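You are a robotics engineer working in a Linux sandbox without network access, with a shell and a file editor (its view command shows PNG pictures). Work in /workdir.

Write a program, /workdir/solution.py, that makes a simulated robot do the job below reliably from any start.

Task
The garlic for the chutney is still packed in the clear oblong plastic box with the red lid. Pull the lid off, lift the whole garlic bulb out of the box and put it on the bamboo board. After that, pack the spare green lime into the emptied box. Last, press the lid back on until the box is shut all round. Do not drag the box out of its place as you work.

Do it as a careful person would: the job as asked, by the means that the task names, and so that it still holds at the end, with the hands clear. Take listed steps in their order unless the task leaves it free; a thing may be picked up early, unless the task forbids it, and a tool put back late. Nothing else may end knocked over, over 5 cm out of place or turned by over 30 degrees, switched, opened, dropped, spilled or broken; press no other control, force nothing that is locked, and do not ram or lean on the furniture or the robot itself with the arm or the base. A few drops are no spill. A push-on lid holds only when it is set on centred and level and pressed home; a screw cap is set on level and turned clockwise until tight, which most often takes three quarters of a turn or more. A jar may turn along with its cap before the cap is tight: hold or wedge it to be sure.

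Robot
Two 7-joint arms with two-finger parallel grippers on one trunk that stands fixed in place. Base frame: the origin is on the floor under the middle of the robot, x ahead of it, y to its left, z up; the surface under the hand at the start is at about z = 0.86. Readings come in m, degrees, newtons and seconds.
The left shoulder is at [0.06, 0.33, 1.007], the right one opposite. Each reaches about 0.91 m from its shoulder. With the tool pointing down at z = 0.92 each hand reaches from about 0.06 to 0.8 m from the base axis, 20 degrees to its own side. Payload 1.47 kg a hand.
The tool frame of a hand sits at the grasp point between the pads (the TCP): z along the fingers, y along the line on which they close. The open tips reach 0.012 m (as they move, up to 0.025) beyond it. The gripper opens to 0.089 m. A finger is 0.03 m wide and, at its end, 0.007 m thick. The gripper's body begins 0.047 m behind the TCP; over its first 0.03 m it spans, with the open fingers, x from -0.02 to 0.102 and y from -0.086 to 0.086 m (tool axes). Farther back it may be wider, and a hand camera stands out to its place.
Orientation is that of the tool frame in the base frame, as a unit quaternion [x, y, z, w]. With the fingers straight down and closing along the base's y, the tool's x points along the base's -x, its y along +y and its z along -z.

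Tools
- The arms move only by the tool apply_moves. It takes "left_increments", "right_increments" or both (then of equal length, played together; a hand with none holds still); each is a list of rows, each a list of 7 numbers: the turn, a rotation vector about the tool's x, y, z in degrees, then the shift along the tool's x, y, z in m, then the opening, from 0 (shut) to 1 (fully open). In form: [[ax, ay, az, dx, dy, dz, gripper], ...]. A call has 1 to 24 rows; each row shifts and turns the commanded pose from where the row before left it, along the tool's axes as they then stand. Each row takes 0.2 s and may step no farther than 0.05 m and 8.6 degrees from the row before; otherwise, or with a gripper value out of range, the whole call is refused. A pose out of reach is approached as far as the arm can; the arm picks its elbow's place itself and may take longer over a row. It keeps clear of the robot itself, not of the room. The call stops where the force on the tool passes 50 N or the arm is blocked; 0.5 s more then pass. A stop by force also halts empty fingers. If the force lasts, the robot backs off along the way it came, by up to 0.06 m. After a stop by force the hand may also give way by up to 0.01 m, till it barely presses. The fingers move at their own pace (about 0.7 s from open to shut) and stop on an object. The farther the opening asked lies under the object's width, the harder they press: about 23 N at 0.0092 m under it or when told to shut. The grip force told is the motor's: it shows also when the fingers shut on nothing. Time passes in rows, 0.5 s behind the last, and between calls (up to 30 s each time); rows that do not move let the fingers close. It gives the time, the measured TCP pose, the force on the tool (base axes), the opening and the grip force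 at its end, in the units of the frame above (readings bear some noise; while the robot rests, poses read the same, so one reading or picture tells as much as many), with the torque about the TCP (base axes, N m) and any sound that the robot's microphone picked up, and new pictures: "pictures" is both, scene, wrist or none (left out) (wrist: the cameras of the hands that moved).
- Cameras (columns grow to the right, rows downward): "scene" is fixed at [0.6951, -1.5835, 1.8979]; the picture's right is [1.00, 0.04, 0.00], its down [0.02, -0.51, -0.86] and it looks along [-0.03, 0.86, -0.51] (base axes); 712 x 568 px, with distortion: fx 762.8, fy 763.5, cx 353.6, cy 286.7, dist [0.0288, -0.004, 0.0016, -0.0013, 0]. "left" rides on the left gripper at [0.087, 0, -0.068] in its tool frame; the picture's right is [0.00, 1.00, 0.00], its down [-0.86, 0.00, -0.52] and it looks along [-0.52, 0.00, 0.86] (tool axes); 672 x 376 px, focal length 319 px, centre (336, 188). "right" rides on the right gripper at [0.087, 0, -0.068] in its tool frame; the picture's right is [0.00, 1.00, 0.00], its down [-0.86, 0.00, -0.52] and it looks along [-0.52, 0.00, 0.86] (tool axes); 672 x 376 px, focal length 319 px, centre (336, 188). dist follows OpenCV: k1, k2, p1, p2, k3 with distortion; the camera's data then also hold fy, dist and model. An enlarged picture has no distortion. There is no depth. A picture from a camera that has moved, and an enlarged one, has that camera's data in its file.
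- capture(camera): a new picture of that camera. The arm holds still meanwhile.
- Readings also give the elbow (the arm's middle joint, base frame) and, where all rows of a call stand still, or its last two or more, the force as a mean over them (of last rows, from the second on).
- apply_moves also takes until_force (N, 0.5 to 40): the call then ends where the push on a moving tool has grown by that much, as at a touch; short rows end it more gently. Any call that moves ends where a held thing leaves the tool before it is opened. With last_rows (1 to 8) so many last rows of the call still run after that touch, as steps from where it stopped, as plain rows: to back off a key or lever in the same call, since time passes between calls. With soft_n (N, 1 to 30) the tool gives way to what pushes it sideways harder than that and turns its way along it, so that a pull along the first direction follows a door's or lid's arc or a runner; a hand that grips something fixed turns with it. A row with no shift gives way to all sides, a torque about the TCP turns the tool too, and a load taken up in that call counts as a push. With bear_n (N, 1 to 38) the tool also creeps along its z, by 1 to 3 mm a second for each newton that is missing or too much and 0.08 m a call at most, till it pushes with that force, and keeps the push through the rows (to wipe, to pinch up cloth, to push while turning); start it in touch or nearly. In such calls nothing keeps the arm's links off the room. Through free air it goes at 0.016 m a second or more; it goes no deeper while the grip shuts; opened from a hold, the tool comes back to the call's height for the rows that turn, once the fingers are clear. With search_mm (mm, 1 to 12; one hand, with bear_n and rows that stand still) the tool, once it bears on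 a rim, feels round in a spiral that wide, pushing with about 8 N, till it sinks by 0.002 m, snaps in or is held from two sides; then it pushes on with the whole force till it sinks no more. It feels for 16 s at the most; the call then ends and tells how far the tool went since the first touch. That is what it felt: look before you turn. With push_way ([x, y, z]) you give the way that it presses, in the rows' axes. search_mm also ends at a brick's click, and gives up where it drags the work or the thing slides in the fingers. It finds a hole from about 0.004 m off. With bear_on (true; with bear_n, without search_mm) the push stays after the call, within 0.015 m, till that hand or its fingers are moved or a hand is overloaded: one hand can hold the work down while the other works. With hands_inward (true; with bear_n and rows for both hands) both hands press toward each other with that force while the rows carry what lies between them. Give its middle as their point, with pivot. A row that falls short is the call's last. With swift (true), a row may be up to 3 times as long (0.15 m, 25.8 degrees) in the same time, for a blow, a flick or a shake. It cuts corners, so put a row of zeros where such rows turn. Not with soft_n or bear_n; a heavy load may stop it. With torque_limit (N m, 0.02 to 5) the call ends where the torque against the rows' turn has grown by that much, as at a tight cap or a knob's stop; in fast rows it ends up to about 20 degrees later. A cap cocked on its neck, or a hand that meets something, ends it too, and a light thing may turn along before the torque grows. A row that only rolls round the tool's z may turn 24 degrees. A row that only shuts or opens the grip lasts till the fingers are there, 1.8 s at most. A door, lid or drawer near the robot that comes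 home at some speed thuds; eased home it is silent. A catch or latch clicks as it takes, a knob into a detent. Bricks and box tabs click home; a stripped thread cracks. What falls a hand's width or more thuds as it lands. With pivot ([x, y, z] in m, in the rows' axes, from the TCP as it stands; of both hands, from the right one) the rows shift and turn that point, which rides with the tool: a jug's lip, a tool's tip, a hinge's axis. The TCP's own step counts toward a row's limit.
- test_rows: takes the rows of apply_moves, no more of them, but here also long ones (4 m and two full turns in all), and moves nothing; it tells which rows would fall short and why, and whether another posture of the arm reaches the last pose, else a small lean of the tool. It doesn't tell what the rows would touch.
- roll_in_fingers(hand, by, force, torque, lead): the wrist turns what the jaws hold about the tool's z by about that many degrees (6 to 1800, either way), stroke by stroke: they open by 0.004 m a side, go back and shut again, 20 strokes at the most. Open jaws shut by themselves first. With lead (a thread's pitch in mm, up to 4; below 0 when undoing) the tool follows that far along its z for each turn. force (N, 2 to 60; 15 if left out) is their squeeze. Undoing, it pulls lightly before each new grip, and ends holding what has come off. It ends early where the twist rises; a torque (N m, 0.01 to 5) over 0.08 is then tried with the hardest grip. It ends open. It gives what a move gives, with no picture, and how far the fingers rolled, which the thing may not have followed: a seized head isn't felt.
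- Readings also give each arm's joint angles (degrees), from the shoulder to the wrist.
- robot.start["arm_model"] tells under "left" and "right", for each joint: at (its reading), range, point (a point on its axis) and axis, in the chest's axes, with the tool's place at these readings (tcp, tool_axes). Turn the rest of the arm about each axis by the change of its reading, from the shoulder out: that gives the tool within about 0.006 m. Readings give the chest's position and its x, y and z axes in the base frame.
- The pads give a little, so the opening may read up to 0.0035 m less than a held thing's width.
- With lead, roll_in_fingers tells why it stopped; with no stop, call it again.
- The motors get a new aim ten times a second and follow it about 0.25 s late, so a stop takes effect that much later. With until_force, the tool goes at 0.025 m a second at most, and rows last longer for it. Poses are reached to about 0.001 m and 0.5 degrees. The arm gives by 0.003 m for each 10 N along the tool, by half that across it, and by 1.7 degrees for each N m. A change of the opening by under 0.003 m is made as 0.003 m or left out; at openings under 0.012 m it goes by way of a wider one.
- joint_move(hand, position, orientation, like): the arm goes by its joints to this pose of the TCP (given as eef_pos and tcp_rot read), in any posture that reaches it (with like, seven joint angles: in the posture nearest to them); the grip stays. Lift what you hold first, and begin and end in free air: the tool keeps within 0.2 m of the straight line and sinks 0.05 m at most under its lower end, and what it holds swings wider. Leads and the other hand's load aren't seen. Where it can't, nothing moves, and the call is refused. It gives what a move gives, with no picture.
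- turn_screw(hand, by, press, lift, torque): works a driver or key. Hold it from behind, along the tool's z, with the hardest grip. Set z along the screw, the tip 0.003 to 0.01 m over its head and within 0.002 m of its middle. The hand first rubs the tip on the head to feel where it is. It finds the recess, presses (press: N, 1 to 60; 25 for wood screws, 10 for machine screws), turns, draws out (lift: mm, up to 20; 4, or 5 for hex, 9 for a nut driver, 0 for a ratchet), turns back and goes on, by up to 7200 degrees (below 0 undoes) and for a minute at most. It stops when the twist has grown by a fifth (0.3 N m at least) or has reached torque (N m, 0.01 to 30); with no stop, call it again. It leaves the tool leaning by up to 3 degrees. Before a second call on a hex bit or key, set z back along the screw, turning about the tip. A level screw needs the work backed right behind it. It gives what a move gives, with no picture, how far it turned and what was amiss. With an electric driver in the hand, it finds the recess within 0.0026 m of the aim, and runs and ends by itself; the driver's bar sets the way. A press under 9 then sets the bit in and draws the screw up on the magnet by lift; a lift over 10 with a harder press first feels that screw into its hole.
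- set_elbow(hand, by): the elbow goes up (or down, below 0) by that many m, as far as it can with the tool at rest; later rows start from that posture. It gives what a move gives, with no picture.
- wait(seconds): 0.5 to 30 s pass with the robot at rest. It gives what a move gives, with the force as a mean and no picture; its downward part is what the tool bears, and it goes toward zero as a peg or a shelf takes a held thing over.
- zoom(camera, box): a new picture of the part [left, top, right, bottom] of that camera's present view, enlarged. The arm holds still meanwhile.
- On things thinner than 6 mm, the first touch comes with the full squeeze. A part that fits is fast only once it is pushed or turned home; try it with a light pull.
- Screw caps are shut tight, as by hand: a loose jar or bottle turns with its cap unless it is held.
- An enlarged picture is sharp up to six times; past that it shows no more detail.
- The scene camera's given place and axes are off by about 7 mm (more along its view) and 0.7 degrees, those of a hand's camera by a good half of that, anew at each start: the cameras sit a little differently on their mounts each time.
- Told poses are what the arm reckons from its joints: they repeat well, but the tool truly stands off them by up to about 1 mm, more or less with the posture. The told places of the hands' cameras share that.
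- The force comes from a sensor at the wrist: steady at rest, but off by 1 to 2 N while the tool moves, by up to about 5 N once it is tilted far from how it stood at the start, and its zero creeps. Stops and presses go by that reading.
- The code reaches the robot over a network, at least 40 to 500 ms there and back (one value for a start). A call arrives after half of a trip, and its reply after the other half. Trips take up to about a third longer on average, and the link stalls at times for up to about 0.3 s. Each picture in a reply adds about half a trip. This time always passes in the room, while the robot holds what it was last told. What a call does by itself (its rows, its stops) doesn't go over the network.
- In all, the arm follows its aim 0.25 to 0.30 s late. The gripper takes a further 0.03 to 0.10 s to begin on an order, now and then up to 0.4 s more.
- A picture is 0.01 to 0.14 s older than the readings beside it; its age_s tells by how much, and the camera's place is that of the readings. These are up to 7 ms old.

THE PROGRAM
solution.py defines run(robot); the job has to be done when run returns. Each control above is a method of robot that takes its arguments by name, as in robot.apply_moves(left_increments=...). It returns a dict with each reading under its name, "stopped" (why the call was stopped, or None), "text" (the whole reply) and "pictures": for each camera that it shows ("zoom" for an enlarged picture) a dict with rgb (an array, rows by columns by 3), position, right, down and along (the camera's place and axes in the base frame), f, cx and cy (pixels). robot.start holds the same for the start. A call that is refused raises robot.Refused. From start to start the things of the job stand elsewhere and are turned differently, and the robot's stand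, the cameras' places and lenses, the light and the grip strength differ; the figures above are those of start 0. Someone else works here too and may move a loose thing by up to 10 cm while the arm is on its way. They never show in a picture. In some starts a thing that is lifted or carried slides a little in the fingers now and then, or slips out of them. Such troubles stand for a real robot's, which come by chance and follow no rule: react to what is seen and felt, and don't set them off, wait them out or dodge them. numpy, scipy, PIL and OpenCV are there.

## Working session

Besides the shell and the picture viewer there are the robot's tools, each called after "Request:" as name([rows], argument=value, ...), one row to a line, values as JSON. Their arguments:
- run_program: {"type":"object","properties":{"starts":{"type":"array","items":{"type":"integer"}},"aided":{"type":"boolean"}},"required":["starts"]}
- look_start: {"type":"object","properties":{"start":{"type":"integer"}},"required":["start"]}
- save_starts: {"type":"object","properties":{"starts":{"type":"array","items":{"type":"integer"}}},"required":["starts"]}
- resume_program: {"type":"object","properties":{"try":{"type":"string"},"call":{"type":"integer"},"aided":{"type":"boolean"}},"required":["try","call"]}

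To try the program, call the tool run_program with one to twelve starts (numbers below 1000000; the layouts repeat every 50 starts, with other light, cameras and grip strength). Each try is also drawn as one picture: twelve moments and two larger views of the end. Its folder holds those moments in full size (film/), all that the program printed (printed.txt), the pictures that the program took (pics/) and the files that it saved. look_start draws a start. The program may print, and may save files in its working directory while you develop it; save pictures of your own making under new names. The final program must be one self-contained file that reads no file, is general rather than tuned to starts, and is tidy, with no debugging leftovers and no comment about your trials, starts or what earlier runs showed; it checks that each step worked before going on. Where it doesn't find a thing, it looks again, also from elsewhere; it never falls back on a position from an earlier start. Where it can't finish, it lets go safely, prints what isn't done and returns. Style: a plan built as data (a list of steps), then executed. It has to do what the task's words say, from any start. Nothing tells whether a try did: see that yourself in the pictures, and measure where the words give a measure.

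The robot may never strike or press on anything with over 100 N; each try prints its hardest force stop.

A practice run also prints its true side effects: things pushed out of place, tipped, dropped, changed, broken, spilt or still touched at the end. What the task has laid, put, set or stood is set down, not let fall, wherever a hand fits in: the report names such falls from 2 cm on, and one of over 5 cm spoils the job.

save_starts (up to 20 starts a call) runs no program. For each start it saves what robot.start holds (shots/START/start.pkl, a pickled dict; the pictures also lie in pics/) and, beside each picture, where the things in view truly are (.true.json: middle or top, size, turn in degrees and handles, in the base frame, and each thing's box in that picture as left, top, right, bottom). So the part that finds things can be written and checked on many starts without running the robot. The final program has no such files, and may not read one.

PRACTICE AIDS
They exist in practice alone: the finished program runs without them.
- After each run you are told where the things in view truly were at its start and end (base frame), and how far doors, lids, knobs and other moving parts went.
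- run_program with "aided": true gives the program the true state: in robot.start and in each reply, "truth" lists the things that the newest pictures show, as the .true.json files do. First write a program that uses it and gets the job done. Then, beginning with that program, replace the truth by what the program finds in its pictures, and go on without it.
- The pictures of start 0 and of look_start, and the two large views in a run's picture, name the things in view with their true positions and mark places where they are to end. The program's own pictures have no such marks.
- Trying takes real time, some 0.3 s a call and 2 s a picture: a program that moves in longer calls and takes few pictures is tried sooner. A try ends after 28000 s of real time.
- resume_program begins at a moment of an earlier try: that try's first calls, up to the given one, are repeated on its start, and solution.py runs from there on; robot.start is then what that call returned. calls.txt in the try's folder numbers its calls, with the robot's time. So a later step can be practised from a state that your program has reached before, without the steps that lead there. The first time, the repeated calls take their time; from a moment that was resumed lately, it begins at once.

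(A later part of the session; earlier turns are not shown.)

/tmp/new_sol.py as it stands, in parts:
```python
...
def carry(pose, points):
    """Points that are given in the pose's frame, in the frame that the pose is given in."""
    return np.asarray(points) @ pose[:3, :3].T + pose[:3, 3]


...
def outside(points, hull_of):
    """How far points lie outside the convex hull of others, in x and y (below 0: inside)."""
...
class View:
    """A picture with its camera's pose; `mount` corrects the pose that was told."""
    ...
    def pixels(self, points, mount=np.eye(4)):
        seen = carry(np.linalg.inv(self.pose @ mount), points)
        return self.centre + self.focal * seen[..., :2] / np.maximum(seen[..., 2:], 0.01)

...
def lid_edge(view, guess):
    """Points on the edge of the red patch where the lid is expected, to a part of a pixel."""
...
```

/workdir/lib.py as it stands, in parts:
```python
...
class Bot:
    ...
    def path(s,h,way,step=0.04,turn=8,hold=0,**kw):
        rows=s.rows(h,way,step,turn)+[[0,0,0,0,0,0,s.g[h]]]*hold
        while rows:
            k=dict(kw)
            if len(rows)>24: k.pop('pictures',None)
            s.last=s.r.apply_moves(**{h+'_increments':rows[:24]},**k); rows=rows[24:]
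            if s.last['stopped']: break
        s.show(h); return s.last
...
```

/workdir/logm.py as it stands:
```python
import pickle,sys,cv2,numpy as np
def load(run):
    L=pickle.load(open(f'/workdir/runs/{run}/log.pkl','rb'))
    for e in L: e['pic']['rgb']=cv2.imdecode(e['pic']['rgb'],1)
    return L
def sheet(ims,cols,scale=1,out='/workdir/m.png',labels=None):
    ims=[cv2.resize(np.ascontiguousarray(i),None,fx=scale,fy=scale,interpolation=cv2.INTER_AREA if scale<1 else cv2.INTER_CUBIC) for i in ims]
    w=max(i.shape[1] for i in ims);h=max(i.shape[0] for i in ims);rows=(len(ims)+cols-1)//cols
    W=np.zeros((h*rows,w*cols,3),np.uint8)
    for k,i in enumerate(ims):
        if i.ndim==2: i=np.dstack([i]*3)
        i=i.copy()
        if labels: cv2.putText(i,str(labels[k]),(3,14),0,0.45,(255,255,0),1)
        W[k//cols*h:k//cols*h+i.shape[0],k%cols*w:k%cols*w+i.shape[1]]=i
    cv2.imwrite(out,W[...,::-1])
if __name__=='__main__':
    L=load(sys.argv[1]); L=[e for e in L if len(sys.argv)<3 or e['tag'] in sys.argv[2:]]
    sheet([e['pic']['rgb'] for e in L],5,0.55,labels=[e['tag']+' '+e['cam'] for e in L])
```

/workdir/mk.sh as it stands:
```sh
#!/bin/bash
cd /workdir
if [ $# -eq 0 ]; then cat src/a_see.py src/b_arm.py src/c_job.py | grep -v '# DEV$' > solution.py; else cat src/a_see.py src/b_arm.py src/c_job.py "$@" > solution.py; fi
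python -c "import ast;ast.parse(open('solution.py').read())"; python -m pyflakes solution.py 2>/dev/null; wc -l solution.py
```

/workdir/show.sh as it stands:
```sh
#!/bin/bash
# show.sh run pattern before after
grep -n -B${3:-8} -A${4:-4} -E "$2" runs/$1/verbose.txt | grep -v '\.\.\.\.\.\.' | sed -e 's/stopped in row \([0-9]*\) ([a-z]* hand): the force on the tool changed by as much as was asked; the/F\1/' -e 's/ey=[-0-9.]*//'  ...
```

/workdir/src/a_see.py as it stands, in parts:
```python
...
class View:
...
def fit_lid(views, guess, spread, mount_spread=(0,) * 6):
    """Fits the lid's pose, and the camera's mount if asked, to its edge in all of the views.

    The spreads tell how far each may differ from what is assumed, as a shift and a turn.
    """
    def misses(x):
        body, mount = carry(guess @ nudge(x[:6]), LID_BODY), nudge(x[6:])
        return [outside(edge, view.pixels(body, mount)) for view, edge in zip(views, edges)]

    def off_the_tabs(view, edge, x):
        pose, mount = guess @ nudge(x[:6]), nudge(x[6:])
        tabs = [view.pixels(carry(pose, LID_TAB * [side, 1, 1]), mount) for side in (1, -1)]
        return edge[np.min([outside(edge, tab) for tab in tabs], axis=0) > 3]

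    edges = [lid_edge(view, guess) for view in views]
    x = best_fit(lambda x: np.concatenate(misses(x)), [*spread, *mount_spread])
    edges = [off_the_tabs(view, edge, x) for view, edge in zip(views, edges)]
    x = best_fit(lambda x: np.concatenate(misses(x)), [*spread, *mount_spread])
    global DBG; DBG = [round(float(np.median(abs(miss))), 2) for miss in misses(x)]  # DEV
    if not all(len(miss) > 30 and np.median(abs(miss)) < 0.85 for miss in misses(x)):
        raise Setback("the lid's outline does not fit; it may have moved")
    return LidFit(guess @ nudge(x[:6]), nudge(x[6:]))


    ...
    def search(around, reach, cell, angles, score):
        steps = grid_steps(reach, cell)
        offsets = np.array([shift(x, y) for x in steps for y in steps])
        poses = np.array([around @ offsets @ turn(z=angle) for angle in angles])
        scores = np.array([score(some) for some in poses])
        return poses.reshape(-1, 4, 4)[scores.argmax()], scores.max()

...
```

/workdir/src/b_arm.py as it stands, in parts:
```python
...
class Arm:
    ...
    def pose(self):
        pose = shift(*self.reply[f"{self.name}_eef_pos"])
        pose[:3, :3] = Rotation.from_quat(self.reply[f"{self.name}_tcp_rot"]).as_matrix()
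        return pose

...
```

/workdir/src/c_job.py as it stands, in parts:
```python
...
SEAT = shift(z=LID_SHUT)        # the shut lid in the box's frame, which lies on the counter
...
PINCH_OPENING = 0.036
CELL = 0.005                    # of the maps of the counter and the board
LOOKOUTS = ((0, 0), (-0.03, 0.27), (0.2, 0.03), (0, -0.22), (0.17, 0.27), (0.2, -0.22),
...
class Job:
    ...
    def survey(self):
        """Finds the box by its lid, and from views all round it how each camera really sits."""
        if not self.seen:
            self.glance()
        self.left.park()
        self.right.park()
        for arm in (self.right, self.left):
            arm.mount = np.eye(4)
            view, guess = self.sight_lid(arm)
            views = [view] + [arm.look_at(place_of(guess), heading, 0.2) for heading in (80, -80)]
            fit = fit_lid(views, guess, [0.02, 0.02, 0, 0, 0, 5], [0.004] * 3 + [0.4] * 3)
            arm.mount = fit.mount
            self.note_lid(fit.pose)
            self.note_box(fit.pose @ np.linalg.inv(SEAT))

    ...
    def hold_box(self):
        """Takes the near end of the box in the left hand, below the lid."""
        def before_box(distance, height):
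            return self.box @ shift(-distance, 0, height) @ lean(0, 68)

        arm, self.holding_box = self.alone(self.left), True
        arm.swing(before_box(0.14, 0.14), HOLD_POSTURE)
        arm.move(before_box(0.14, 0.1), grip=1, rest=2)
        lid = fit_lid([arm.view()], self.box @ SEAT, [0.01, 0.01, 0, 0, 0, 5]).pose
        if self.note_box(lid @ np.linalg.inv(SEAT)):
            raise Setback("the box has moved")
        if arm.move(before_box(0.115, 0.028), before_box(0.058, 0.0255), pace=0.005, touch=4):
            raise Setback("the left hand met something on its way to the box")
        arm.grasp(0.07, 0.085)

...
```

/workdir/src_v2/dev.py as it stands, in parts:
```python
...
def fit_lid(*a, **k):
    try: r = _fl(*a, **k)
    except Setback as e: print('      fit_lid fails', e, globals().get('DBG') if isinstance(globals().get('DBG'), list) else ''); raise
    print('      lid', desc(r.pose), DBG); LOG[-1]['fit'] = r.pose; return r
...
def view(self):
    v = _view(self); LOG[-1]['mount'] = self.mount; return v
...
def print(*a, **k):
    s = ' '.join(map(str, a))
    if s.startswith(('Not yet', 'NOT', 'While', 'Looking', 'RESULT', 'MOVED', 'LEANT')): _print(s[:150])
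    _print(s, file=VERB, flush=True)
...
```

Request:
run_program(starts=[101,104,105,107,108,109,112,114,116,117])

```text
start 101: the program ran to its end; ended at 260 s after 130 calls; force stops 0; side effects: none; picture: runs/025_start101/film.png
truly, at the start (base frame, m): food box middle [0.58, 0.03, 0.89], turned 0.0 degrees; garlic bulb middle [0.579, 0.029, 0.89], turned -90.0 degrees; bamboo board middle [0.863, -0.115, 0.869], turned -94.0 degrees; lime middle [0.494, 0.385, 0.884]; food box top [0.58, 0.03, 0.864], turned 0.0 degrees; lid middle [0.58, 0.03, 0.919], turned 0.0 degrees
truly, at the end (base frame, m): food box middle [0.58, 0.027, 0.89], turned -1.0 degrees; garlic bulb middle [0.783, 0.058, 0.904], turned 158.0 degrees; bamboo board middle [0.863, -0.115, 0.869], turned -94.0 degrees; lime middle [0.587, 0.023, 0.887]; food box top [0.58, 0.027, 0.864], turned -1.0 degrees; garlic clove middle [0.732, 0.242, 0.87], turned -142.0 degrees; garlic clove middle [0.738, 0.279, 0.87], turned 126.0 degrees; lid middle [0.58, 0.027, 0.919], turned -1.0 degrees; small steel plate middle [0.76, 0.255, 0.868], turned -90.0 degrees; small steel bowl middle [0.73, 0.435, 0.88], turned -90.0 degrees; garlic clove middle [0.764, 0.223, 0.87], turned -90.0 degrees; garlic clove middle [0.775, 0.281, 0.87], turned 94.0 degrees; garlic clove middle [0.79, 0.249, 0.87], turned 2.0 degrees; small steel bowl middle [0.82, 0.38, 0.88], turned -90.0 degrees; small steel bowl middle [0.83, 0.48, 0.88], turned -90.0 degrees; rock salt cup middle [0.753, -0.565, 0.882], turned -90.0 degrees
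truly, parts that move: top left counter drawer slides from 0 (shut) to 705 (open) mm: 0 at the start, 0 to 0 on the way, 0 at the end; second left counter drawer slides from 0 (shut) to 705 (open) mm: 0 at the start, 0 to 0 on the way, 0 at the end

start 104: the program ran to its end; ended at 248 s after 130 calls; force stops 0; side effects: none; picture: runs/025_start104/film.png
truly, at the start (base frame, m): food box middle [0.53, -0.02, 0.89], turned 0.0 degrees; garlic bulb middle [0.529, -0.021, 0.89], turned -90.0 degrees; bamboo board middle [0.813, -0.165, 0.869], turned -94.0 degrees; lime middle [0.583, 0.367, 0.884]; food box top [0.53, -0.02, 0.864], turned 0.0 degrees; lid middle [0.53, -0.02, 0.919], turned 0.0 degrees
truly, at the end (base frame, m): food box middle [0.53, -0.024, 0.89], turned -1.0 degrees; garlic bulb middle [0.727, 0.008, 0.904], turned 154.0 degrees; bamboo board middle [0.813, -0.165, 0.869], turned -94.0 degrees; lime middle [0.533, -0.028, 0.887]; food box top [0.53, -0.024, 0.864], turned -1.0 degrees; garlic clove middle [0.688, 0.229, 0.87], turned 126.0 degrees; small steel bowl middle [0.68, 0.385, 0.88], turned -90.0 degrees; garlic clove middle [0.682, 0.192, 0.87], turned -142.0 degrees; garlic clove middle [0.725, 0.23, 0.87], turned 94.0 degrees; small steel plate middle [0.71, 0.205, 0.868], turned -90.0 degrees; garlic clove middle [0.714, 0.173, 0.87], turned -90.0 degrees; garlic clove middle [0.74, 0.199, 0.87], turned 2.0 degrees; small steel bowl middle [0.77, 0.33, 0.88], turned -90.0 degrees; lid middle [0.53, -0.024, 0.919], turned -1.0 degrees; small steel bowl middle [0.78, 0.43, 0.88], turned -90.0 degrees; stone mortar middle [0.87, 0.2, 0.896], turned -90.0 degrees

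start 105: the program ran to its end; ended at 251 s after 130 calls; force stops 0; side effects: none; picture: runs/025_start105/film.png
truly, at the start (base frame, m): food box middle [0.58, 0.03, 0.89], turned 0.0 degrees; garlic bulb middle [0.579, 0.029, 0.89], turned -90.0 degrees; bamboo board middle [0.863, -0.115, 0.869], turned -94.0 degrees; lime middle [0.48, 0.367, 0.884]; food box top [0.58, 0.03, 0.864], turned 0.0 degrees; lid middle [0.58, 0.03, 0.919], turned 0.0 degrees
truly, at the end (base frame, m): food box middle [0.581, 0.027, 0.89], turned -1.0 degrees; garlic bulb middle [0.781, 0.057, 0.904], turned 160.0 degrees; bamboo board middle [0.863, -0.115, 0.869], turned -94.0 degrees; lime middle [0.595, 0.021, 0.887]; food box top [0.581, 0.027, 0.864], turned -1.0 degrees; garlic clove middle [0.732, 0.242, 0.87], turned -142.0 degrees; garlic clove middle [0.738, 0.279, 0.87], turned 126.0 degrees; lid middle [0.581, 0.027, 0.919], turned -1.0 degrees; small steel plate middle [0.76, 0.255, 0.868], turned -90.0 degrees; garlic clove middle [0.764, 0.223, 0.87], turned -90.0 degrees; small steel bowl middle [0.73, 0.435, 0.88], turned -90.0 degrees; garlic clove middle [0.775, 0.281, 0.87], turned 94.0 degrees; garlic clove middle [0.79, 0.249, 0.87], turned 2.0 degrees; small steel bowl middle [0.82, 0.38, 0.88], turned -90.0 degrees; small steel bowl middle [0.83, 0.48, 0.88], turned -90.0 degrees; rock salt cup middle [0.753, -0.565, 0.882], turned -90.0 degrees
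truly, parts that move: top left counter drawer slides from 0 (shut) to 705 (open) mm: 0 at the start, 0 to 0 on the way, 0 at the end

start 107: the program ran to its end; ended at 251 s after 144 calls; force stops 0; side effects: none; picture: runs/025_start107/film.png
truly, at the start (base frame, m): food box middle [0.58, 0.03, 0.89], turned 0.0 degrees; garlic bulb middle [0.579, 0.029, 0.89], turned -90.0 degrees; bamboo board middle [0.863, -0.115, 0.869], turned -94.0 degrees; lime middle [0.455, 0.148, 0.884]; food box top [0.58, 0.03, 0.864], turned 0.0 degrees; lid middle [0.58, 0.03, 0.919], turned 0.0 degrees
truly, at the end (base frame, m): food box middle [0.582, 0.029, 0.89], turned 0.0 degrees; garlic bulb middle [0.78, 0.056, 0.904], turned 158.0 degrees; bamboo board middle [0.863, -0.115, 0.869], turned -94.0 degrees; lime middle [0.581, 0.03, 0.888]; food box top [0.582, 0.029, 0.864], turned 0.0 degrees; garlic clove middle [0.732, 0.242, 0.87], turned -142.0 degrees; garlic clove middle [0.738, 0.278, 0.87], turned 126.0 degrees; lid middle [0.582, 0.029, 0.919], turned -1.0 degrees; small steel plate middle [0.76, 0.255, 0.868], turned -90.0 degrees; small steel bowl middle [0.73, 0.435, 0.88], turned -90.0 degrees; garlic clove middle [0.764, 0.223, 0.87], turned -90.0 degrees; garlic clove middle [0.775, 0.28, 0.87], turned 94.0 degrees; garlic clove middle [0.79, 0.249, 0.87], turned 2.0 degrees; small steel bowl middle [0.82, 0.38, 0.88], turned -90.0 degrees; small steel bowl middle [0.83, 0.48, 0.88], turned -90.0 degrees; turmeric cup middle [0.792, -0.511, 0.882], turned -90.0 degrees
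truly, parts that move: top left counter drawer slides from 0 (shut) to 705 (open) mm: 0 at the start, 0 to 0 on the way, 0 at the end

start 108: the program ran to its end; ended at 260 s after 151 calls; force stops 0; side effects: none; picture: runs/025_start108/film.png
truly, at the start (base frame, m): food box middle [0.38, 0.03, 0.89], turned 0.0 degrees; garlic bulb middle [0.379, 0.029, 0.89], turned -90.0 degrees; bamboo board middle [0.663, -0.115, 0.869], turned -94.0 degrees; lime middle [0.402, 0.496, 0.884]; food box top [0.38, 0.03, 0.864], turned 0.0 degrees; lid middle [0.38, 0.03, 0.919], turned 0.0 degrees; garlic clove middle [0.532, 0.242, 0.87], turned -142.0 degrees; garlic clove middle [0.538, 0.279, 0.87], turned 126.0 degrees; small steel plate middle [0.56, 0.255, 0.868], turned -90.0 degrees; garlic clove middle [0.564, 0.223, 0.87], turned -90.0 degrees; garlic clove middle [0.575, 0.281, 0.87], turned 94.0 degrees; garlic clove middle [0.59, 0.249, 0.87], turned 2.0 degrees; small steel bowl middle [0.53, 0.435, 0.88], turned -90.0 degrees; small steel bowl middle [0.62, 0.38, 0.88], turned -90.0 degrees; tempering pan middle [0.612, -0.169, 0.917], turned -90.0 degrees; steel spoon middle [0.677, -0.2, 0.93], turned -84.0 degrees
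truly, at the end (base frame, m): food box middle [0.382, 0.026, 0.89], turned -1.0 degrees; garlic bulb middle [0.574, 0.06, 0.904], turned 150.0 degrees; bamboo board middle [0.663, -0.115, 0.869], turned -94.0 degrees; lime middle [0.372, 0.025, 0.887]; food box top [0.382, 0.026, 0.864], turned -1.0 degrees; garlic clove middle [0.538, 0.279, 0.87], turned 126.0 degrees; garlic clove middle [0.532, 0.242, 0.87], turned -142.0 degrees; garlic clove middle [0.575, 0.281, 0.87], turned 94.0 degrees; small steel plate middle [0.56, 0.255, 0.868], turned -90.0 degrees; garlic clove middle [0.59, 0.249, 0.87], turned 2.0 degrees; garlic clove middle [0.564, 0.223, 0.87], turned -90.0 degrees; small steel bowl middle [0.62, 0.38, 0.88], turned -90.0 degrees; small steel bowl middle [0.53, 0.435, 0.88], turned -90.0 degrees; stone mortar middle [0.72, 0.25, 0.896], turned -90.0 degrees; turmeric cup middle [0.592, -0.511, 0.882], turned -90.0 degrees; small steel bowl middle [0.63, 0.48, 0.88], turned -90.0 degrees
Not yet done: set the lid on the box (the load slipped out of the right hand)

start 109: the program ran to its end; ended at 240 s after 130 calls; force stops 0; side effects: none; picture: runs/025_start109/film.png
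truly, at the start (base frame, m): food box middle [0.53, -0.02, 0.89], turned 0.0 degrees; garlic bulb middle [0.529, -0.021, 0.89], turned -90.0 degrees; bamboo board middle [0.813, -0.165, 0.869], turned -94.0 degrees; lime middle [0.585, 0.232, 0.884]; food box top [0.53, -0.02, 0.864], turned 0.0 degrees; lid middle [0.53, -0.02, 0.919], turned 0.0 degrees
truly, at the end (base frame, m): food box middle [0.533, -0.022, 0.89], turned -2.0 degrees; garlic bulb middle [0.727, 0.008, 0.904], turned 153.0 degrees; bamboo board middle [0.813, -0.165, 0.869], turned -94.0 degrees; lime middle [0.533, -0.023, 0.888]; food box top [0.533, -0.022, 0.864], turned -2.0 degrees; small steel bowl middle [0.68, 0.385, 0.88], turned -90.0 degrees; garlic clove middle [0.688, 0.229, 0.87], turned 126.0 degrees; garlic clove middle [0.682, 0.192, 0.87], turned -142.0 degrees; garlic clove middle [0.725, 0.23, 0.87], turned 94.0 degrees; small steel plate middle [0.71, 0.205, 0.868], turned -90.0 degrees; garlic clove middle [0.714, 0.173, 0.87], turned -90.0 degrees; garlic clove middle [0.74, 0.199, 0.87], turned 2.0 degrees; small steel bowl middle [0.77, 0.33, 0.88], turned -90.0 degrees; lid middle [0.533, -0.022, 0.919], turned -2.0 degrees; small steel bowl middle [0.78, 0.43, 0.88], turned -90.0 degrees; stone mortar middle [0.87, 0.2, 0.896], turned -90.0 degrees
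truly, parts that move: top left counter drawer slides from 0 (shut) to 705 (open) mm: 0 at the start, 0 to 0 on the way, 0 at the end

start 112: the program ran to its end; ended at 249 s after 130 calls; force stops 0; side effects: none; picture: runs/025_start112/film.png
truly, at the start (base frame, m): food box middle [0.58, -0.02, 0.89], turned 0.0 degrees; garlic bulb middle [0.579, -0.021, 0.89], turned -90.0 degrees; bamboo board middle [0.863, -0.165, 0.869], turned -94.0 degrees; lime middle [0.512, 0.416, 0.884]; food box top [0.58, -0.02, 0.864], turned 0.0 degrees; lid middle [0.58, -0.02, 0.919], turned 0.0 degrees
truly, at the end (base frame, m): food box middle [0.583, -0.023, 0.89], turned -1.0 degrees; garlic bulb middle [0.776, -0.002, 0.904], turned 155.0 degrees; bamboo board middle [0.863, -0.165, 0.869], turned -94.0 degrees; lime middle [0.572, -0.03, 0.888]; food box top [0.583, -0.023, 0.864], turned -1.0 degrees; small steel bowl middle [0.73, 0.385, 0.88], turned -90.0 degrees; garlic clove middle [0.738, 0.228, 0.87], turned 126.0 degrees; garlic clove middle [0.732, 0.192, 0.87], turned -142.0 degrees; small steel plate middle [0.76, 0.205, 0.868], turned -90.0 degrees; garlic clove middle [0.775, 0.23, 0.87], turned 94.0 degrees; garlic clove middle [0.764, 0.173, 0.87], turned -90.0 degrees; garlic clove middle [0.79, 0.199, 0.87], turned 2.0 degrees; lid middle [0.583, -0.023, 0.919], turned -1.0 degrees; small steel bowl middle [0.82, 0.33, 0.88], turned -90.0 degrees; small steel bowl middle [0.83, 0.43, 0.88], turned -90.0 degrees
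truly, parts that move: top left counter drawer slides from 0 (shut) to 705 (open) mm: 0 at the start, 0 to 0 on the way, 0 at the end

start 114: the program ran to its end; ended at 223 s after 130 calls; force stops 0; side effects: none; picture: runs/025_start114/film.png
truly, at the start (base frame, m): food box middle [0.48, -0.02, 0.89], turned 0.0 degrees; garlic bulb middle [0.479, -0.021, 0.89], turned -90.0 degrees; bamboo board middle [0.763, -0.165, 0.869], turned -94.0 degrees; lime middle [0.511, 0.15, 0.884]; food box top [0.48, -0.02, 0.864], turned 0.0 degrees; lid middle [0.48, -0.02, 0.919], turned 0.0 degrees
truly, at the end (base frame, m): food box middle [0.481, -0.024, 0.89], turned -1.0 degrees; garlic bulb middle [0.672, 0.011, 0.904], turned 149.0 degrees; bamboo board middle [0.763, -0.165, 0.869], turned -94.0 degrees; lime middle [0.48, -0.025, 0.888]; food box top [0.481, -0.024, 0.864], turned -1.0 degrees; garlic clove middle [0.638, 0.229, 0.87], turned 126.0 degrees; small steel bowl middle [0.63, 0.385, 0.88], turned -90.0 degrees; garlic clove middle [0.632, 0.192, 0.87], turned -142.0 degrees; small steel plate middle [0.66, 0.205, 0.868], turned -90.0 degrees; garlic clove middle [0.69, 0.199, 0.87], turned 2.0 degrees; small steel bowl middle [0.72, 0.33, 0.88], turned -90.0 degrees; small steel bowl middle [0.73, 0.43, 0.88], turned -90.0 degrees; lid middle [0.481, -0.024, 0.919], turned -1.0 degrees; stone mortar middle [0.82, 0.2, 0.896], turned -90.0 degrees; turmeric cup middle [0.692, -0.561, 0.882], turned -90.0 degrees; tempering pan middle [0.712, -0.219, 0.917], turned -90.0 degrees

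start 116: the program ran to its end; ended at 273 s after 130 calls; force stops 0; side effects: none; picture: runs/025_start116/film.png
truly, at the start (base frame, m): food box middle [0.58, 0.03, 0.89], turned 0.0 degrees; garlic bulb middle [0.579, 0.029, 0.89], turned -90.0 degrees; bamboo board middle [0.863, -0.115, 0.869], turned -94.0 degrees; lime middle [0.63, 0.237, 0.884]; lid middle [0.58, 0.03, 0.919], turned 0.0 degrees
truly, at the end (base frame, m): food box middle [0.582, 0.027, 0.89], turned 0.0 degrees; garlic bulb middle [0.782, 0.057, 0.904], turned 159.0 degrees; bamboo board middle [0.863, -0.115, 0.869], turned -94.0 degrees; lime middle [0.582, 0.025, 0.888]; food box top [0.582, 0.027, 0.864], turned 0.0 degrees; garlic clove middle [0.732, 0.242, 0.87], turned -142.0 degrees; garlic clove middle [0.738, 0.278, 0.87], turned 126.0 degrees; lid middle [0.582, 0.027, 0.919], turned 0.0 degrees; small steel plate middle [0.76, 0.255, 0.868], turned -90.0 degrees; small steel bowl middle [0.73, 0.435, 0.88], turned -90.0 degrees; garlic clove middle [0.764, 0.223, 0.87], turned -90.0 degrees; garlic clove middle [0.775, 0.28, 0.87], turned 94.0 degrees; garlic clove middle [0.79, 0.249, 0.87], turned 2.0 degrees; small steel bowl middle [0.82, 0.38, 0.88], turned -90.0 degrees; small steel bowl middle [0.83, 0.48, 0.88], turned -90.0 degrees; rock salt cup middle [0.753, -0.565, 0.882], turned -90.0 degrees
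truly, parts that move: top left counter drawer slides from 0 (shut) to 705 (open) mm: 0 at the start, 0 to 0 on the way, 0 at the end; second left counter drawer slides from 0 (shut) to 705 (open) mm: 0 at the start, 0 to 0 on the way, 0 at the end

start 117: the program ran to its end; ended at 242 s after 130 calls; force stops 0; side effects: none; picture: runs/025_start117/film.png
truly, at the start (base frame, m): food box middle [0.53, -0.02, 0.89], turned 0.0 degrees; garlic bulb middle [0.529, -0.021, 0.89], turned -90.0 degrees; bamboo board middle [0.813, -0.165, 0.869], turned -94.0 degrees; lime middle [0.498, 0.235, 0.884]; food box top [0.53, -0.02, 0.864], turned 0.0 degrees; lid middle [0.53, -0.02, 0.919], turned 0.0 degrees
truly, at the end (base frame, m): food box middle [0.531, -0.024, 0.89], turned -1.0 degrees; garlic bulb middle [0.728, 0.005, 0.904], turned 153.0 degrees; bamboo board middle [0.813, -0.165, 0.869], turned -94.0 degrees; lime middle [0.531, -0.025, 0.888]; food box top [0.531, -0.024, 0.864], turned -1.0 degrees; small steel bowl middle [0.68, 0.385, 0.88], turned -90.0 degrees; garlic clove middle [0.688, 0.229, 0.87], turned 126.0 degrees; garlic clove middle [0.682, 0.192, 0.87], turned -142.0 degrees; garlic clove middle [0.725, 0.23, 0.87], turned 94.0 degrees; small steel plate middle [0.71, 0.205, 0.868], turned -90.0 degrees; garlic clove middle [0.714, 0.173, 0.87], turned -90.0 degrees; garlic clove middle [0.74, 0.199, 0.87], turned 2.0 degrees; small steel bowl middle [0.77, 0.33, 0.88], turned -90.0 degrees; lid middle [0.531, -0.024, 0.919], turned -2.0 degrees; small steel bowl middle [0.78, 0.43, 0.88], turned -90.0 degrees; stone mortar middle [0.87, 0.2, 0.896], turned -90.0 degrees
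truly, parts that move: top left counter drawer slides from 0 (shut) to 705 (open) mm: 0 at the start, 0 to 0 on the way, 0 at the end
```

View /workdir/runs/025_start108/film.png

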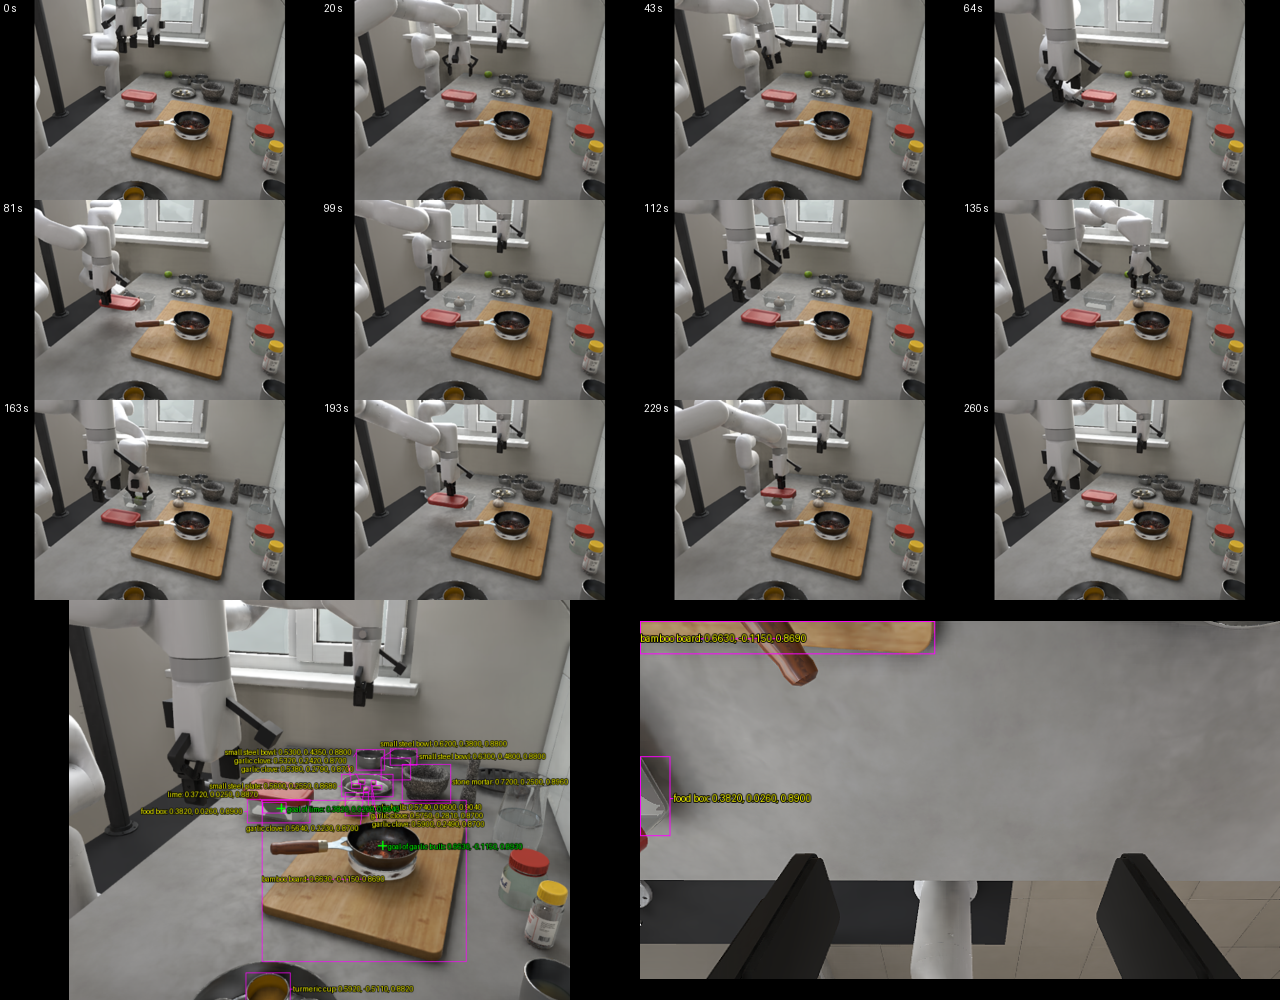

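```bash
cd /workdir; for r in runs/025_*; do echo $r $(grep -c . $r/verbose.txt) "heard:" $(grep -o "heard[^]]*" $r/verbose.txt | cut -c1-60 | tr '\n' '|'); done; grep -h "lid \[" runs/025_*/verbose.txt | grep -o "\] \[[0-9., ]*\]$" | tr -d '[] ' | tr ',' '\n' | sort -n | tail -5; grep -h "box \[" runs/025_*/verbose.txt | awk '{print $NF}' | sort -n | head -5; ./show.sh 025_start108 'slipped' 6 14 200
```

```text
runs/025_start101 135 heard: heard: pop'|heard: snap'|
runs/025_start104 135 heard: heard: pop'|heard: snap'|
runs/025_start105 135 heard: heard: pop'|heard: snap'|
runs/025_start107 147 heard: heard: pop'|heard: snap'|
runs/025_start108 157 heard: heard: pop'|heard: snap'|
runs/025_start109 135 heard: heard: pop'|heard: snap'|
runs/025_start112 135 heard: heard: pop'|heard: snap'|
runs/025_start114 135 heard: heard: pop'|heard: snap'|
runs/025_start116 135 heard: heard: pop'|heard: snap'|
runs/025_start117 135 heard: heard: pop'|heard: snap'|
0.3
0.31
0.33
0.36
0.56
0.81
0.83
0.84
0.94
0.96
106-      lid [ 0.3543 -0.1223  0.9025] [-0.14 -0.16 -0.27] [0.11]
107-   103 t=193.0 set_lid_on/aim_at_box/travel r p=[0.3809, -0.0565, 0.9849] hd=0.2 tl=0.4 F=[-0.4, -0.2, -0.2] w=0.012   
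108-      box [0.3792 0.0311 0.86  ] [ 0.    0.   -0.36] 0.81
109-   105 t=195.5 set_lid_on/travel r p=[0.3791, 0.0719, 0.9825] hd=-0.3 tl=0.1 F=[-0.6, -0.3, -0.2] w=0.0116   
110-      lid [0.38   0.0314 0.9496] [ 7.9  -0.04 -0.33] [0.08]
111-   107 t=196.5 set_lid_on/work_lid_on r p=[0.3762, 0.0731, 0.9808] hd=-0.2 tl=2.5 F=[-0.8, 0.1, -0.2] w=0.0  STOP stopped in row 2 (right hand): the held thing left the tool; the commanded pose is
112:Not yet done: set the lid on the box (the load slipped out of the right hand)
113-   108 t=197.5 withdraw/let_go r p=[0.3758, 0.0737, 0.9872] hd=-0.2 tl=2.4 F=[-0.7, -0.2, 0.3] w=0.0   
114-   109 t=198.9 withdraw/let_go/release r p=[0.3757, 0.0733, 0.9862] hd=-0.2 tl=2.4 F=[-0.3, -0.1, -0.2] w=0.008   
115-   110 t=200.5 withdraw/let_go/release r p=[0.3748, 0.0754, 1.0465] hd=-0.2 tl=2.4 F=[-0.6, -0.2, -0.3] w=0.008   
116-   111 t=202.7 withdraw/let_go/park/swing r p=[0.4497, -0.3598, 1.1103] hd=0.2 tl=0.1 F=[-0.3, -0.1, -0.1] w=0.008   
117-   112 t=205.9 locate_lid/sight_lid/look_at/travel r p=[0.3637, 0.0312, 1.082] hd=-0.4 tl=11.6 F=[-0.7, -0.2, -0.1] w=0.0888   
118-   114 t=208.6 set_lid_on/locate_lid/look_at/travel r p=[0.3722, 0.019, 1.0543] hd=49.6 tl=5.1 F=[-0.8, -0.1, 0.0] w=0.0888   
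119-      lid [0.3788 0.0241 0.9263] [10.88 -0.06 -0.1 ] [0.16, 0.11]
120-   116 t=211.5 set_lid_on/take_lid/come_to_lid/travel r p=[0.3812, 0.0548, 0.9918] hd=-0.2 tl=11.3 F=[-0.6, -0.3, 0.2] w=0.0356   
121-      lid [0.3782 0.0243 0.9263] [10.85 -0.11 -0.11] [0.11]
122-   118 t=212.8 set_lid_on/take_lid r p=[0.3799, 0.0598, 0.9709] hd=-0.1 tl=11.3 F=[-0.9, -0.4, 0.0] w=0.0356   
123-   119 t=214.8 set_lid_on/take_lid/feel r p=[0.3806, 0.0617, 0.9625] hd=-0.1 tl=11.3 F=[-0.8, -0.4, 0.9] w=0.0356  STOP F7  
124-   120 t=215.6 set_lid_on/take_lid r p=[0.3807, 0.0616, 0.9632] hd=-0.1 tl=11.3 F=[-0.9, -0.3, 0.3] w=0.0356   
125-   121 t=217.3 set_lid_on/take_lid/grasp r p=[0.3806, 0.0617, 0.9631] hd=-0.1 tl=10.8 F=[-0.8, -0.4, 0.1] w=0.012   
126-   122 t=220.3 set_lid_on/take_lid r p=[0.3802, 0.0612, 0.9879] hd=-0.2 tl=10.8 F=[-1.0, -0.5, -0.1] w=0.012   
```

```bash
cd /workdir && grep -B1 -E "lid \[.*0\.(56|36|33)[],]" runs/025_*/verbose.txt | grep -B1 -E "\] \[[0-9., ]*0\.(56|36|33)[0-9., ]*\]$" | cut -c1-220; grep -h "lid \[" runs/0{19,20,22,23,24}_*/verbose.txt | grep -o "\] \[[0-9., ]*\]$" | tr -d '[] ' | tr ',' '\n' | sort -n | tail -12
```

```text
runs/025_start101/verbose.txt-   128 t=256.8 lid_is_seated/locate_lid/look_at/travel r p=[0.5766, 0.0171, 1.0547] hd=69.8 tl=5.0 F=[0.0, 0.1, -0.3] w=0.0888 ey=-0.25  
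runs/025_start101/verbose.txt:      lid [0.5789 0.0252 0.9197] [ 0.01  0.14 -0.57] [0.3, 0.33]
runs/025_start101/verbose.txt:      lid [0.5788 0.0252 0.9197] [ 0.    0.   -0.55] [0.31, 0.36]
--
runs/025_start104/verbose.txt-    29 t=60.8 open_box/hold_box l p=[0.3912, -0.0204, 0.96] hd=0.4 tl=67.8 F=[-1.5, 0.1, 0.6] w=0.0889 ey=0.30  
runs/025_start104/verbose.txt:      lid [ 0.5311 -0.0187  0.9195] [0.   0.   0.16] [0.56]
0.46
0.47
0.54
0.8
0.87
0.92
0.94
0.94
0.96
0.99
0.99
1.01
```

```bash
cd /workdir && python - <<'EOF'
import glob,re,collections
D=collections.defaultdict(list)
for f in sorted(glob.glob('runs/0[12][0-9]_*/verbose.txt')):
    if int(f[5:8])<19: continue
    tag=None
    for l in open(f):
        m=re.match(r'\s+\d+ t=\S+ (\S+)',l)
        if m: tag=m.group(1)
        m=re.search(r'^\s+lid \[.*\] \[([0-9., ]*)\]$',l)
        if m:
            try: v=max(map(float,m.group(1).split(',')))
            except: continue
            k='survey' if 'survey' in tag else 'hold' if 'hold_box' in tag else 'locate' if 'locate_lid' in tag else 'come' if 'come_to' in tag else 'hand'
            D[k].append((v,f[5:-12]))
for k,v in D.items():
    v.sort(); print(k,len(v),'median',v[len(v)//2][0],v[-9:])
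EOF
```

```text
survey 116 median 0.17 [(0.22, '024_start10'), (0.22, '024_start2'), (0.22, '024_start2'), (0.22, '024_start20'), (0.23, '019_start17'), (0.23, '020_start69'), (0.23, '024_start6'), (0.25, '019_start5'), (0.26, '022_start6')]
locate 662 median 0.16 [(0.8, '023_start20'), (0.87, '023_start20'), (0.92, '023_start20'), (0.94, '023_start20'), (0.94, '023_start20'), (0.96, '023_start20'), (0.99, '023_start20'), (0.99, '023_start20'), (1.01, '023_start20')]
hold 58 median 0.15 [(0.25, '025_start116'), (0.29, '023_start10'), (0.31, '019_start14'), (0.34, '022_start20'), (0.37, '023_start20'), (0.42, '019_start20'), (0.42, '020_start58'), (0.46, '024_start20'), (0.56, '025_start104')]
hand 251 median 0.13 [(0.21, '024_start25'), (0.21, '025_start104'), (0.22, '023_start10'), (0.22, '023_start2'), (0.22, '025_start104'), (0.23, '024_start10'), (0.23, '024_start10'), (0.23, '024_start25'), (0.54, '024_start3')]
come 139 median 0.14 [(0.2, '024_start18'), (0.21, '022_start6'), (0.21, '024_start0'), (0.21, '024_start18'), (0.21, '025_start105'), (0.22, '024_start29'), (0.22, '024_start6'), (0.23, '024_start10'), (0.25, '024_start29')]
```

```bash
cd /workdir && python - <<'EOF'
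import sys; sys.path.insert(0,'/tmp')
import new_sol as N, numpy as np, cv2
from logm import load, sheet
ims=[]
for run in ['025_start104','024_start20','025_start101','019_start20']:
    for e in load(run):
        if 'hold_box' in e['tag'] and 'fit' in e:
            v=N.View(e['pic'],e['mount']); im=cv2.resize(e['pic']['rgb'],None,fx=2,fy=2,interpolation=cv2.INTER_CUBIC)
            edge=N.lid_edge(v,e['fit']); px=v.pixels(N.carry(e['fit'],N.LID_BODY)); d=N.outside(edge,px)
            for p,k in zip(edge,d): cv2.circle(im,tuple((p*2+.5).round().astype(int)),1,(0,255,0) if abs(k)<0.5 else (0,0,255) if k<0 else (255,255,0),-1)
            ims.append(im[60:560,300:1050]); break
sheet(ims,2)
EOF
```

```text
(no output)
```

View /workdir/m.png

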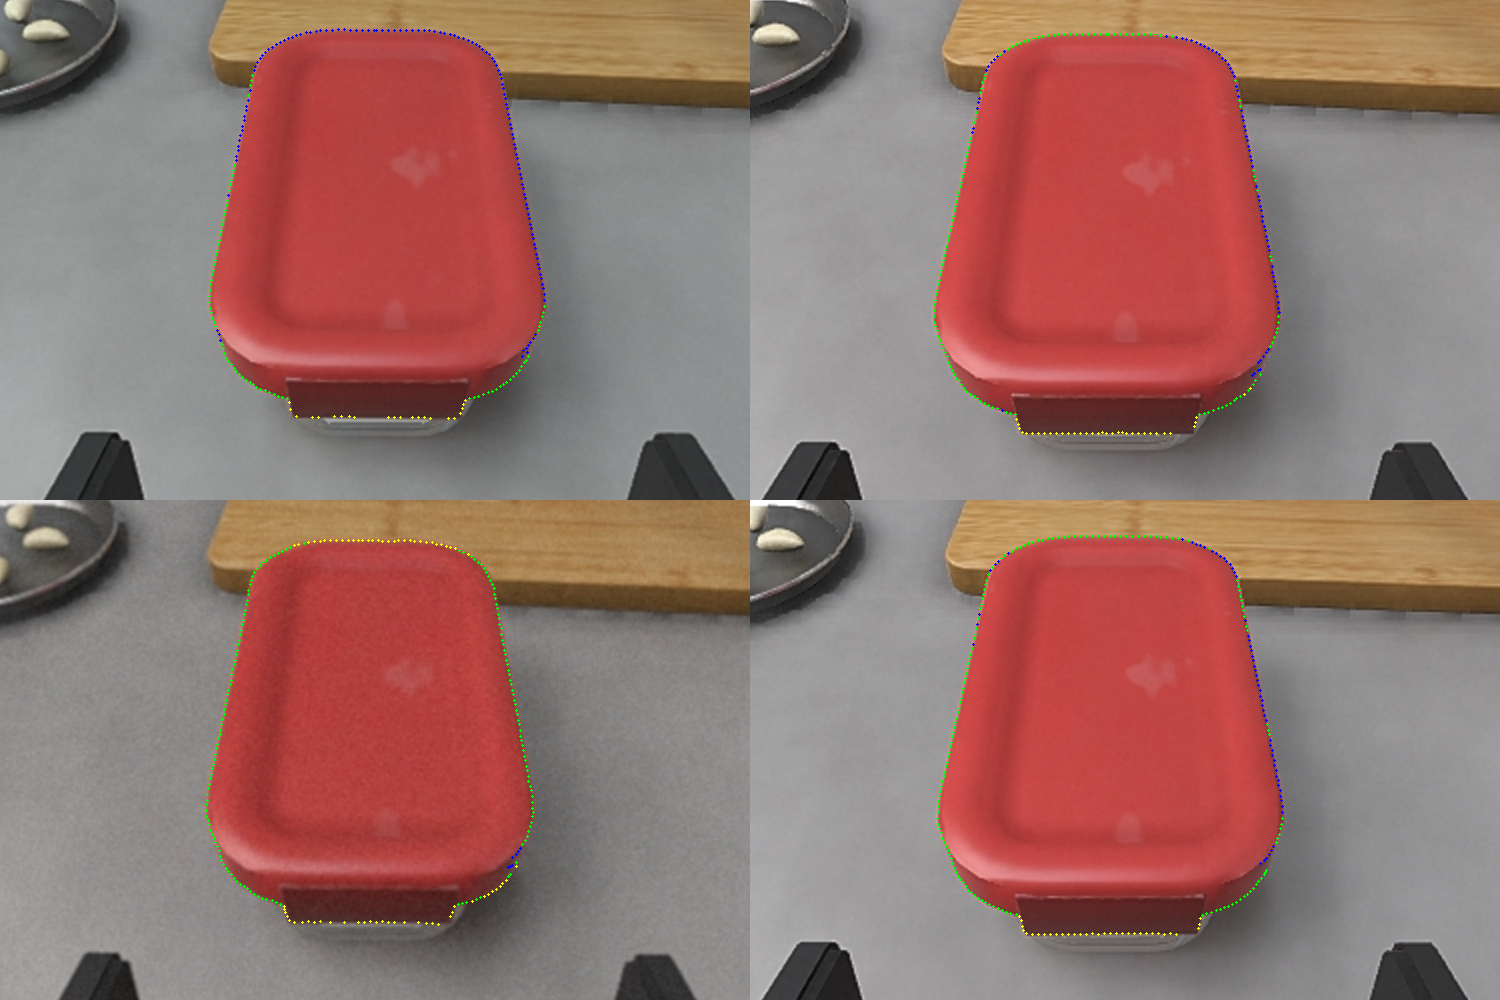

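```bash
cd /workdir && cat > reg2.py <<'EOF'
import sys,glob; sys.path.insert(0,'/tmp')
import numpy as np, pickle, cv2
src=open('/workdir/src/a_see.py').read().replace('< 0.85 for','< 5 for'); G={}; exec(src,G)
rows=[]
for f in sorted(glob.glob('runs/0[12][0-9]_*/log.pkl')):
    if int(f[5:8]) not in (19,20,24,25): continue
    for e in pickle.load(open(f,'rb')):
        if 'hold_box' in e['tag'] and 'fit' in e:
            e['pic']['rgb']=cv2.imdecode(e['pic']['rgb'],1)
            v=G['View'](e['pic'],e['mount'])
            a=G['fit_lid']([v],e['fit'],[0.01,0.01,0,0,0,5]).pose; ra=G['DBG'][0]
            b=G['fit_lid']([v],e['fit'],[0.01,0.01,0,0,0,5],[0.001]*3+[0]*3); rb=G['DBG'][0]
            t=np.round((a[:2,3]-[0.03,0.03])/0.05)*0.05+0.03
            rows.append([ra,rb,*(a[:2,3]-t)*1000,*(b.pose[:2,3]-t)*1000,*b.mount[:3,3]*1000]); break
R=np.array(rows); np.set_printoptions(precision=2,suppress=True)
print(len(R)); print('max',abs(R).max(0)); print('mean',R.mean(0)); print('sd',R.std(0))
EOF
python reg2.py
```

```text
40
max [0.56 0.16 1.65 1.29 1.54 1.35 0.01 0.65 0.88]
mean [ 0.18  0.12  0.51  0.1   0.53  0.11 -0.   -0.01 -0.02]
sd [0.11 0.02 0.56 0.48 0.5  0.49 0.   0.21 0.28]
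```

```bash
cd /workdir && python - <<'EOF'
p='src/c_job.py'; s=open(p).read()
s=s.replace("""        lid = fit_lid([arm.view()], self.box @ SEAT, [0.01, 0.01, 0, 0, 0, 5]).pose
""","""        lid = fit_lid([arm.view()], self.box @ SEAT, [0.01, 0.01, 0, 0, 0, 5], ARM_SPREAD).pose
""")
s=s.replace("""            fit = fit_lid(views, guess, [0.02, 0.02, 0, 0, 0, 5], [0.004] * 3 + [0.4] * 3)
""","""            fit = fit_lid(views, guess, [0.02, 0.02, 0, 0, 0, 5], MOUNT_SPREAD)
""")
s=s.replace("""CELL = 0.005 ""","""MOUNT_SPREAD = [0.004] * 3 + [0.4] * 3      # how far a camera may sit off its told pose
ARM_SPREAD = [0.001] * 3 + [0] * 3          # and a hand off its own
CELL = 0.005 """)
open(p,'w').write(s)
EOF
./mk.sh && awk 'length>100{print FILENAME": "FNR": "length}' solution.py; ./mk.sh src/dev.py
```

```text
1078 solution.py
1155 solution.py
```

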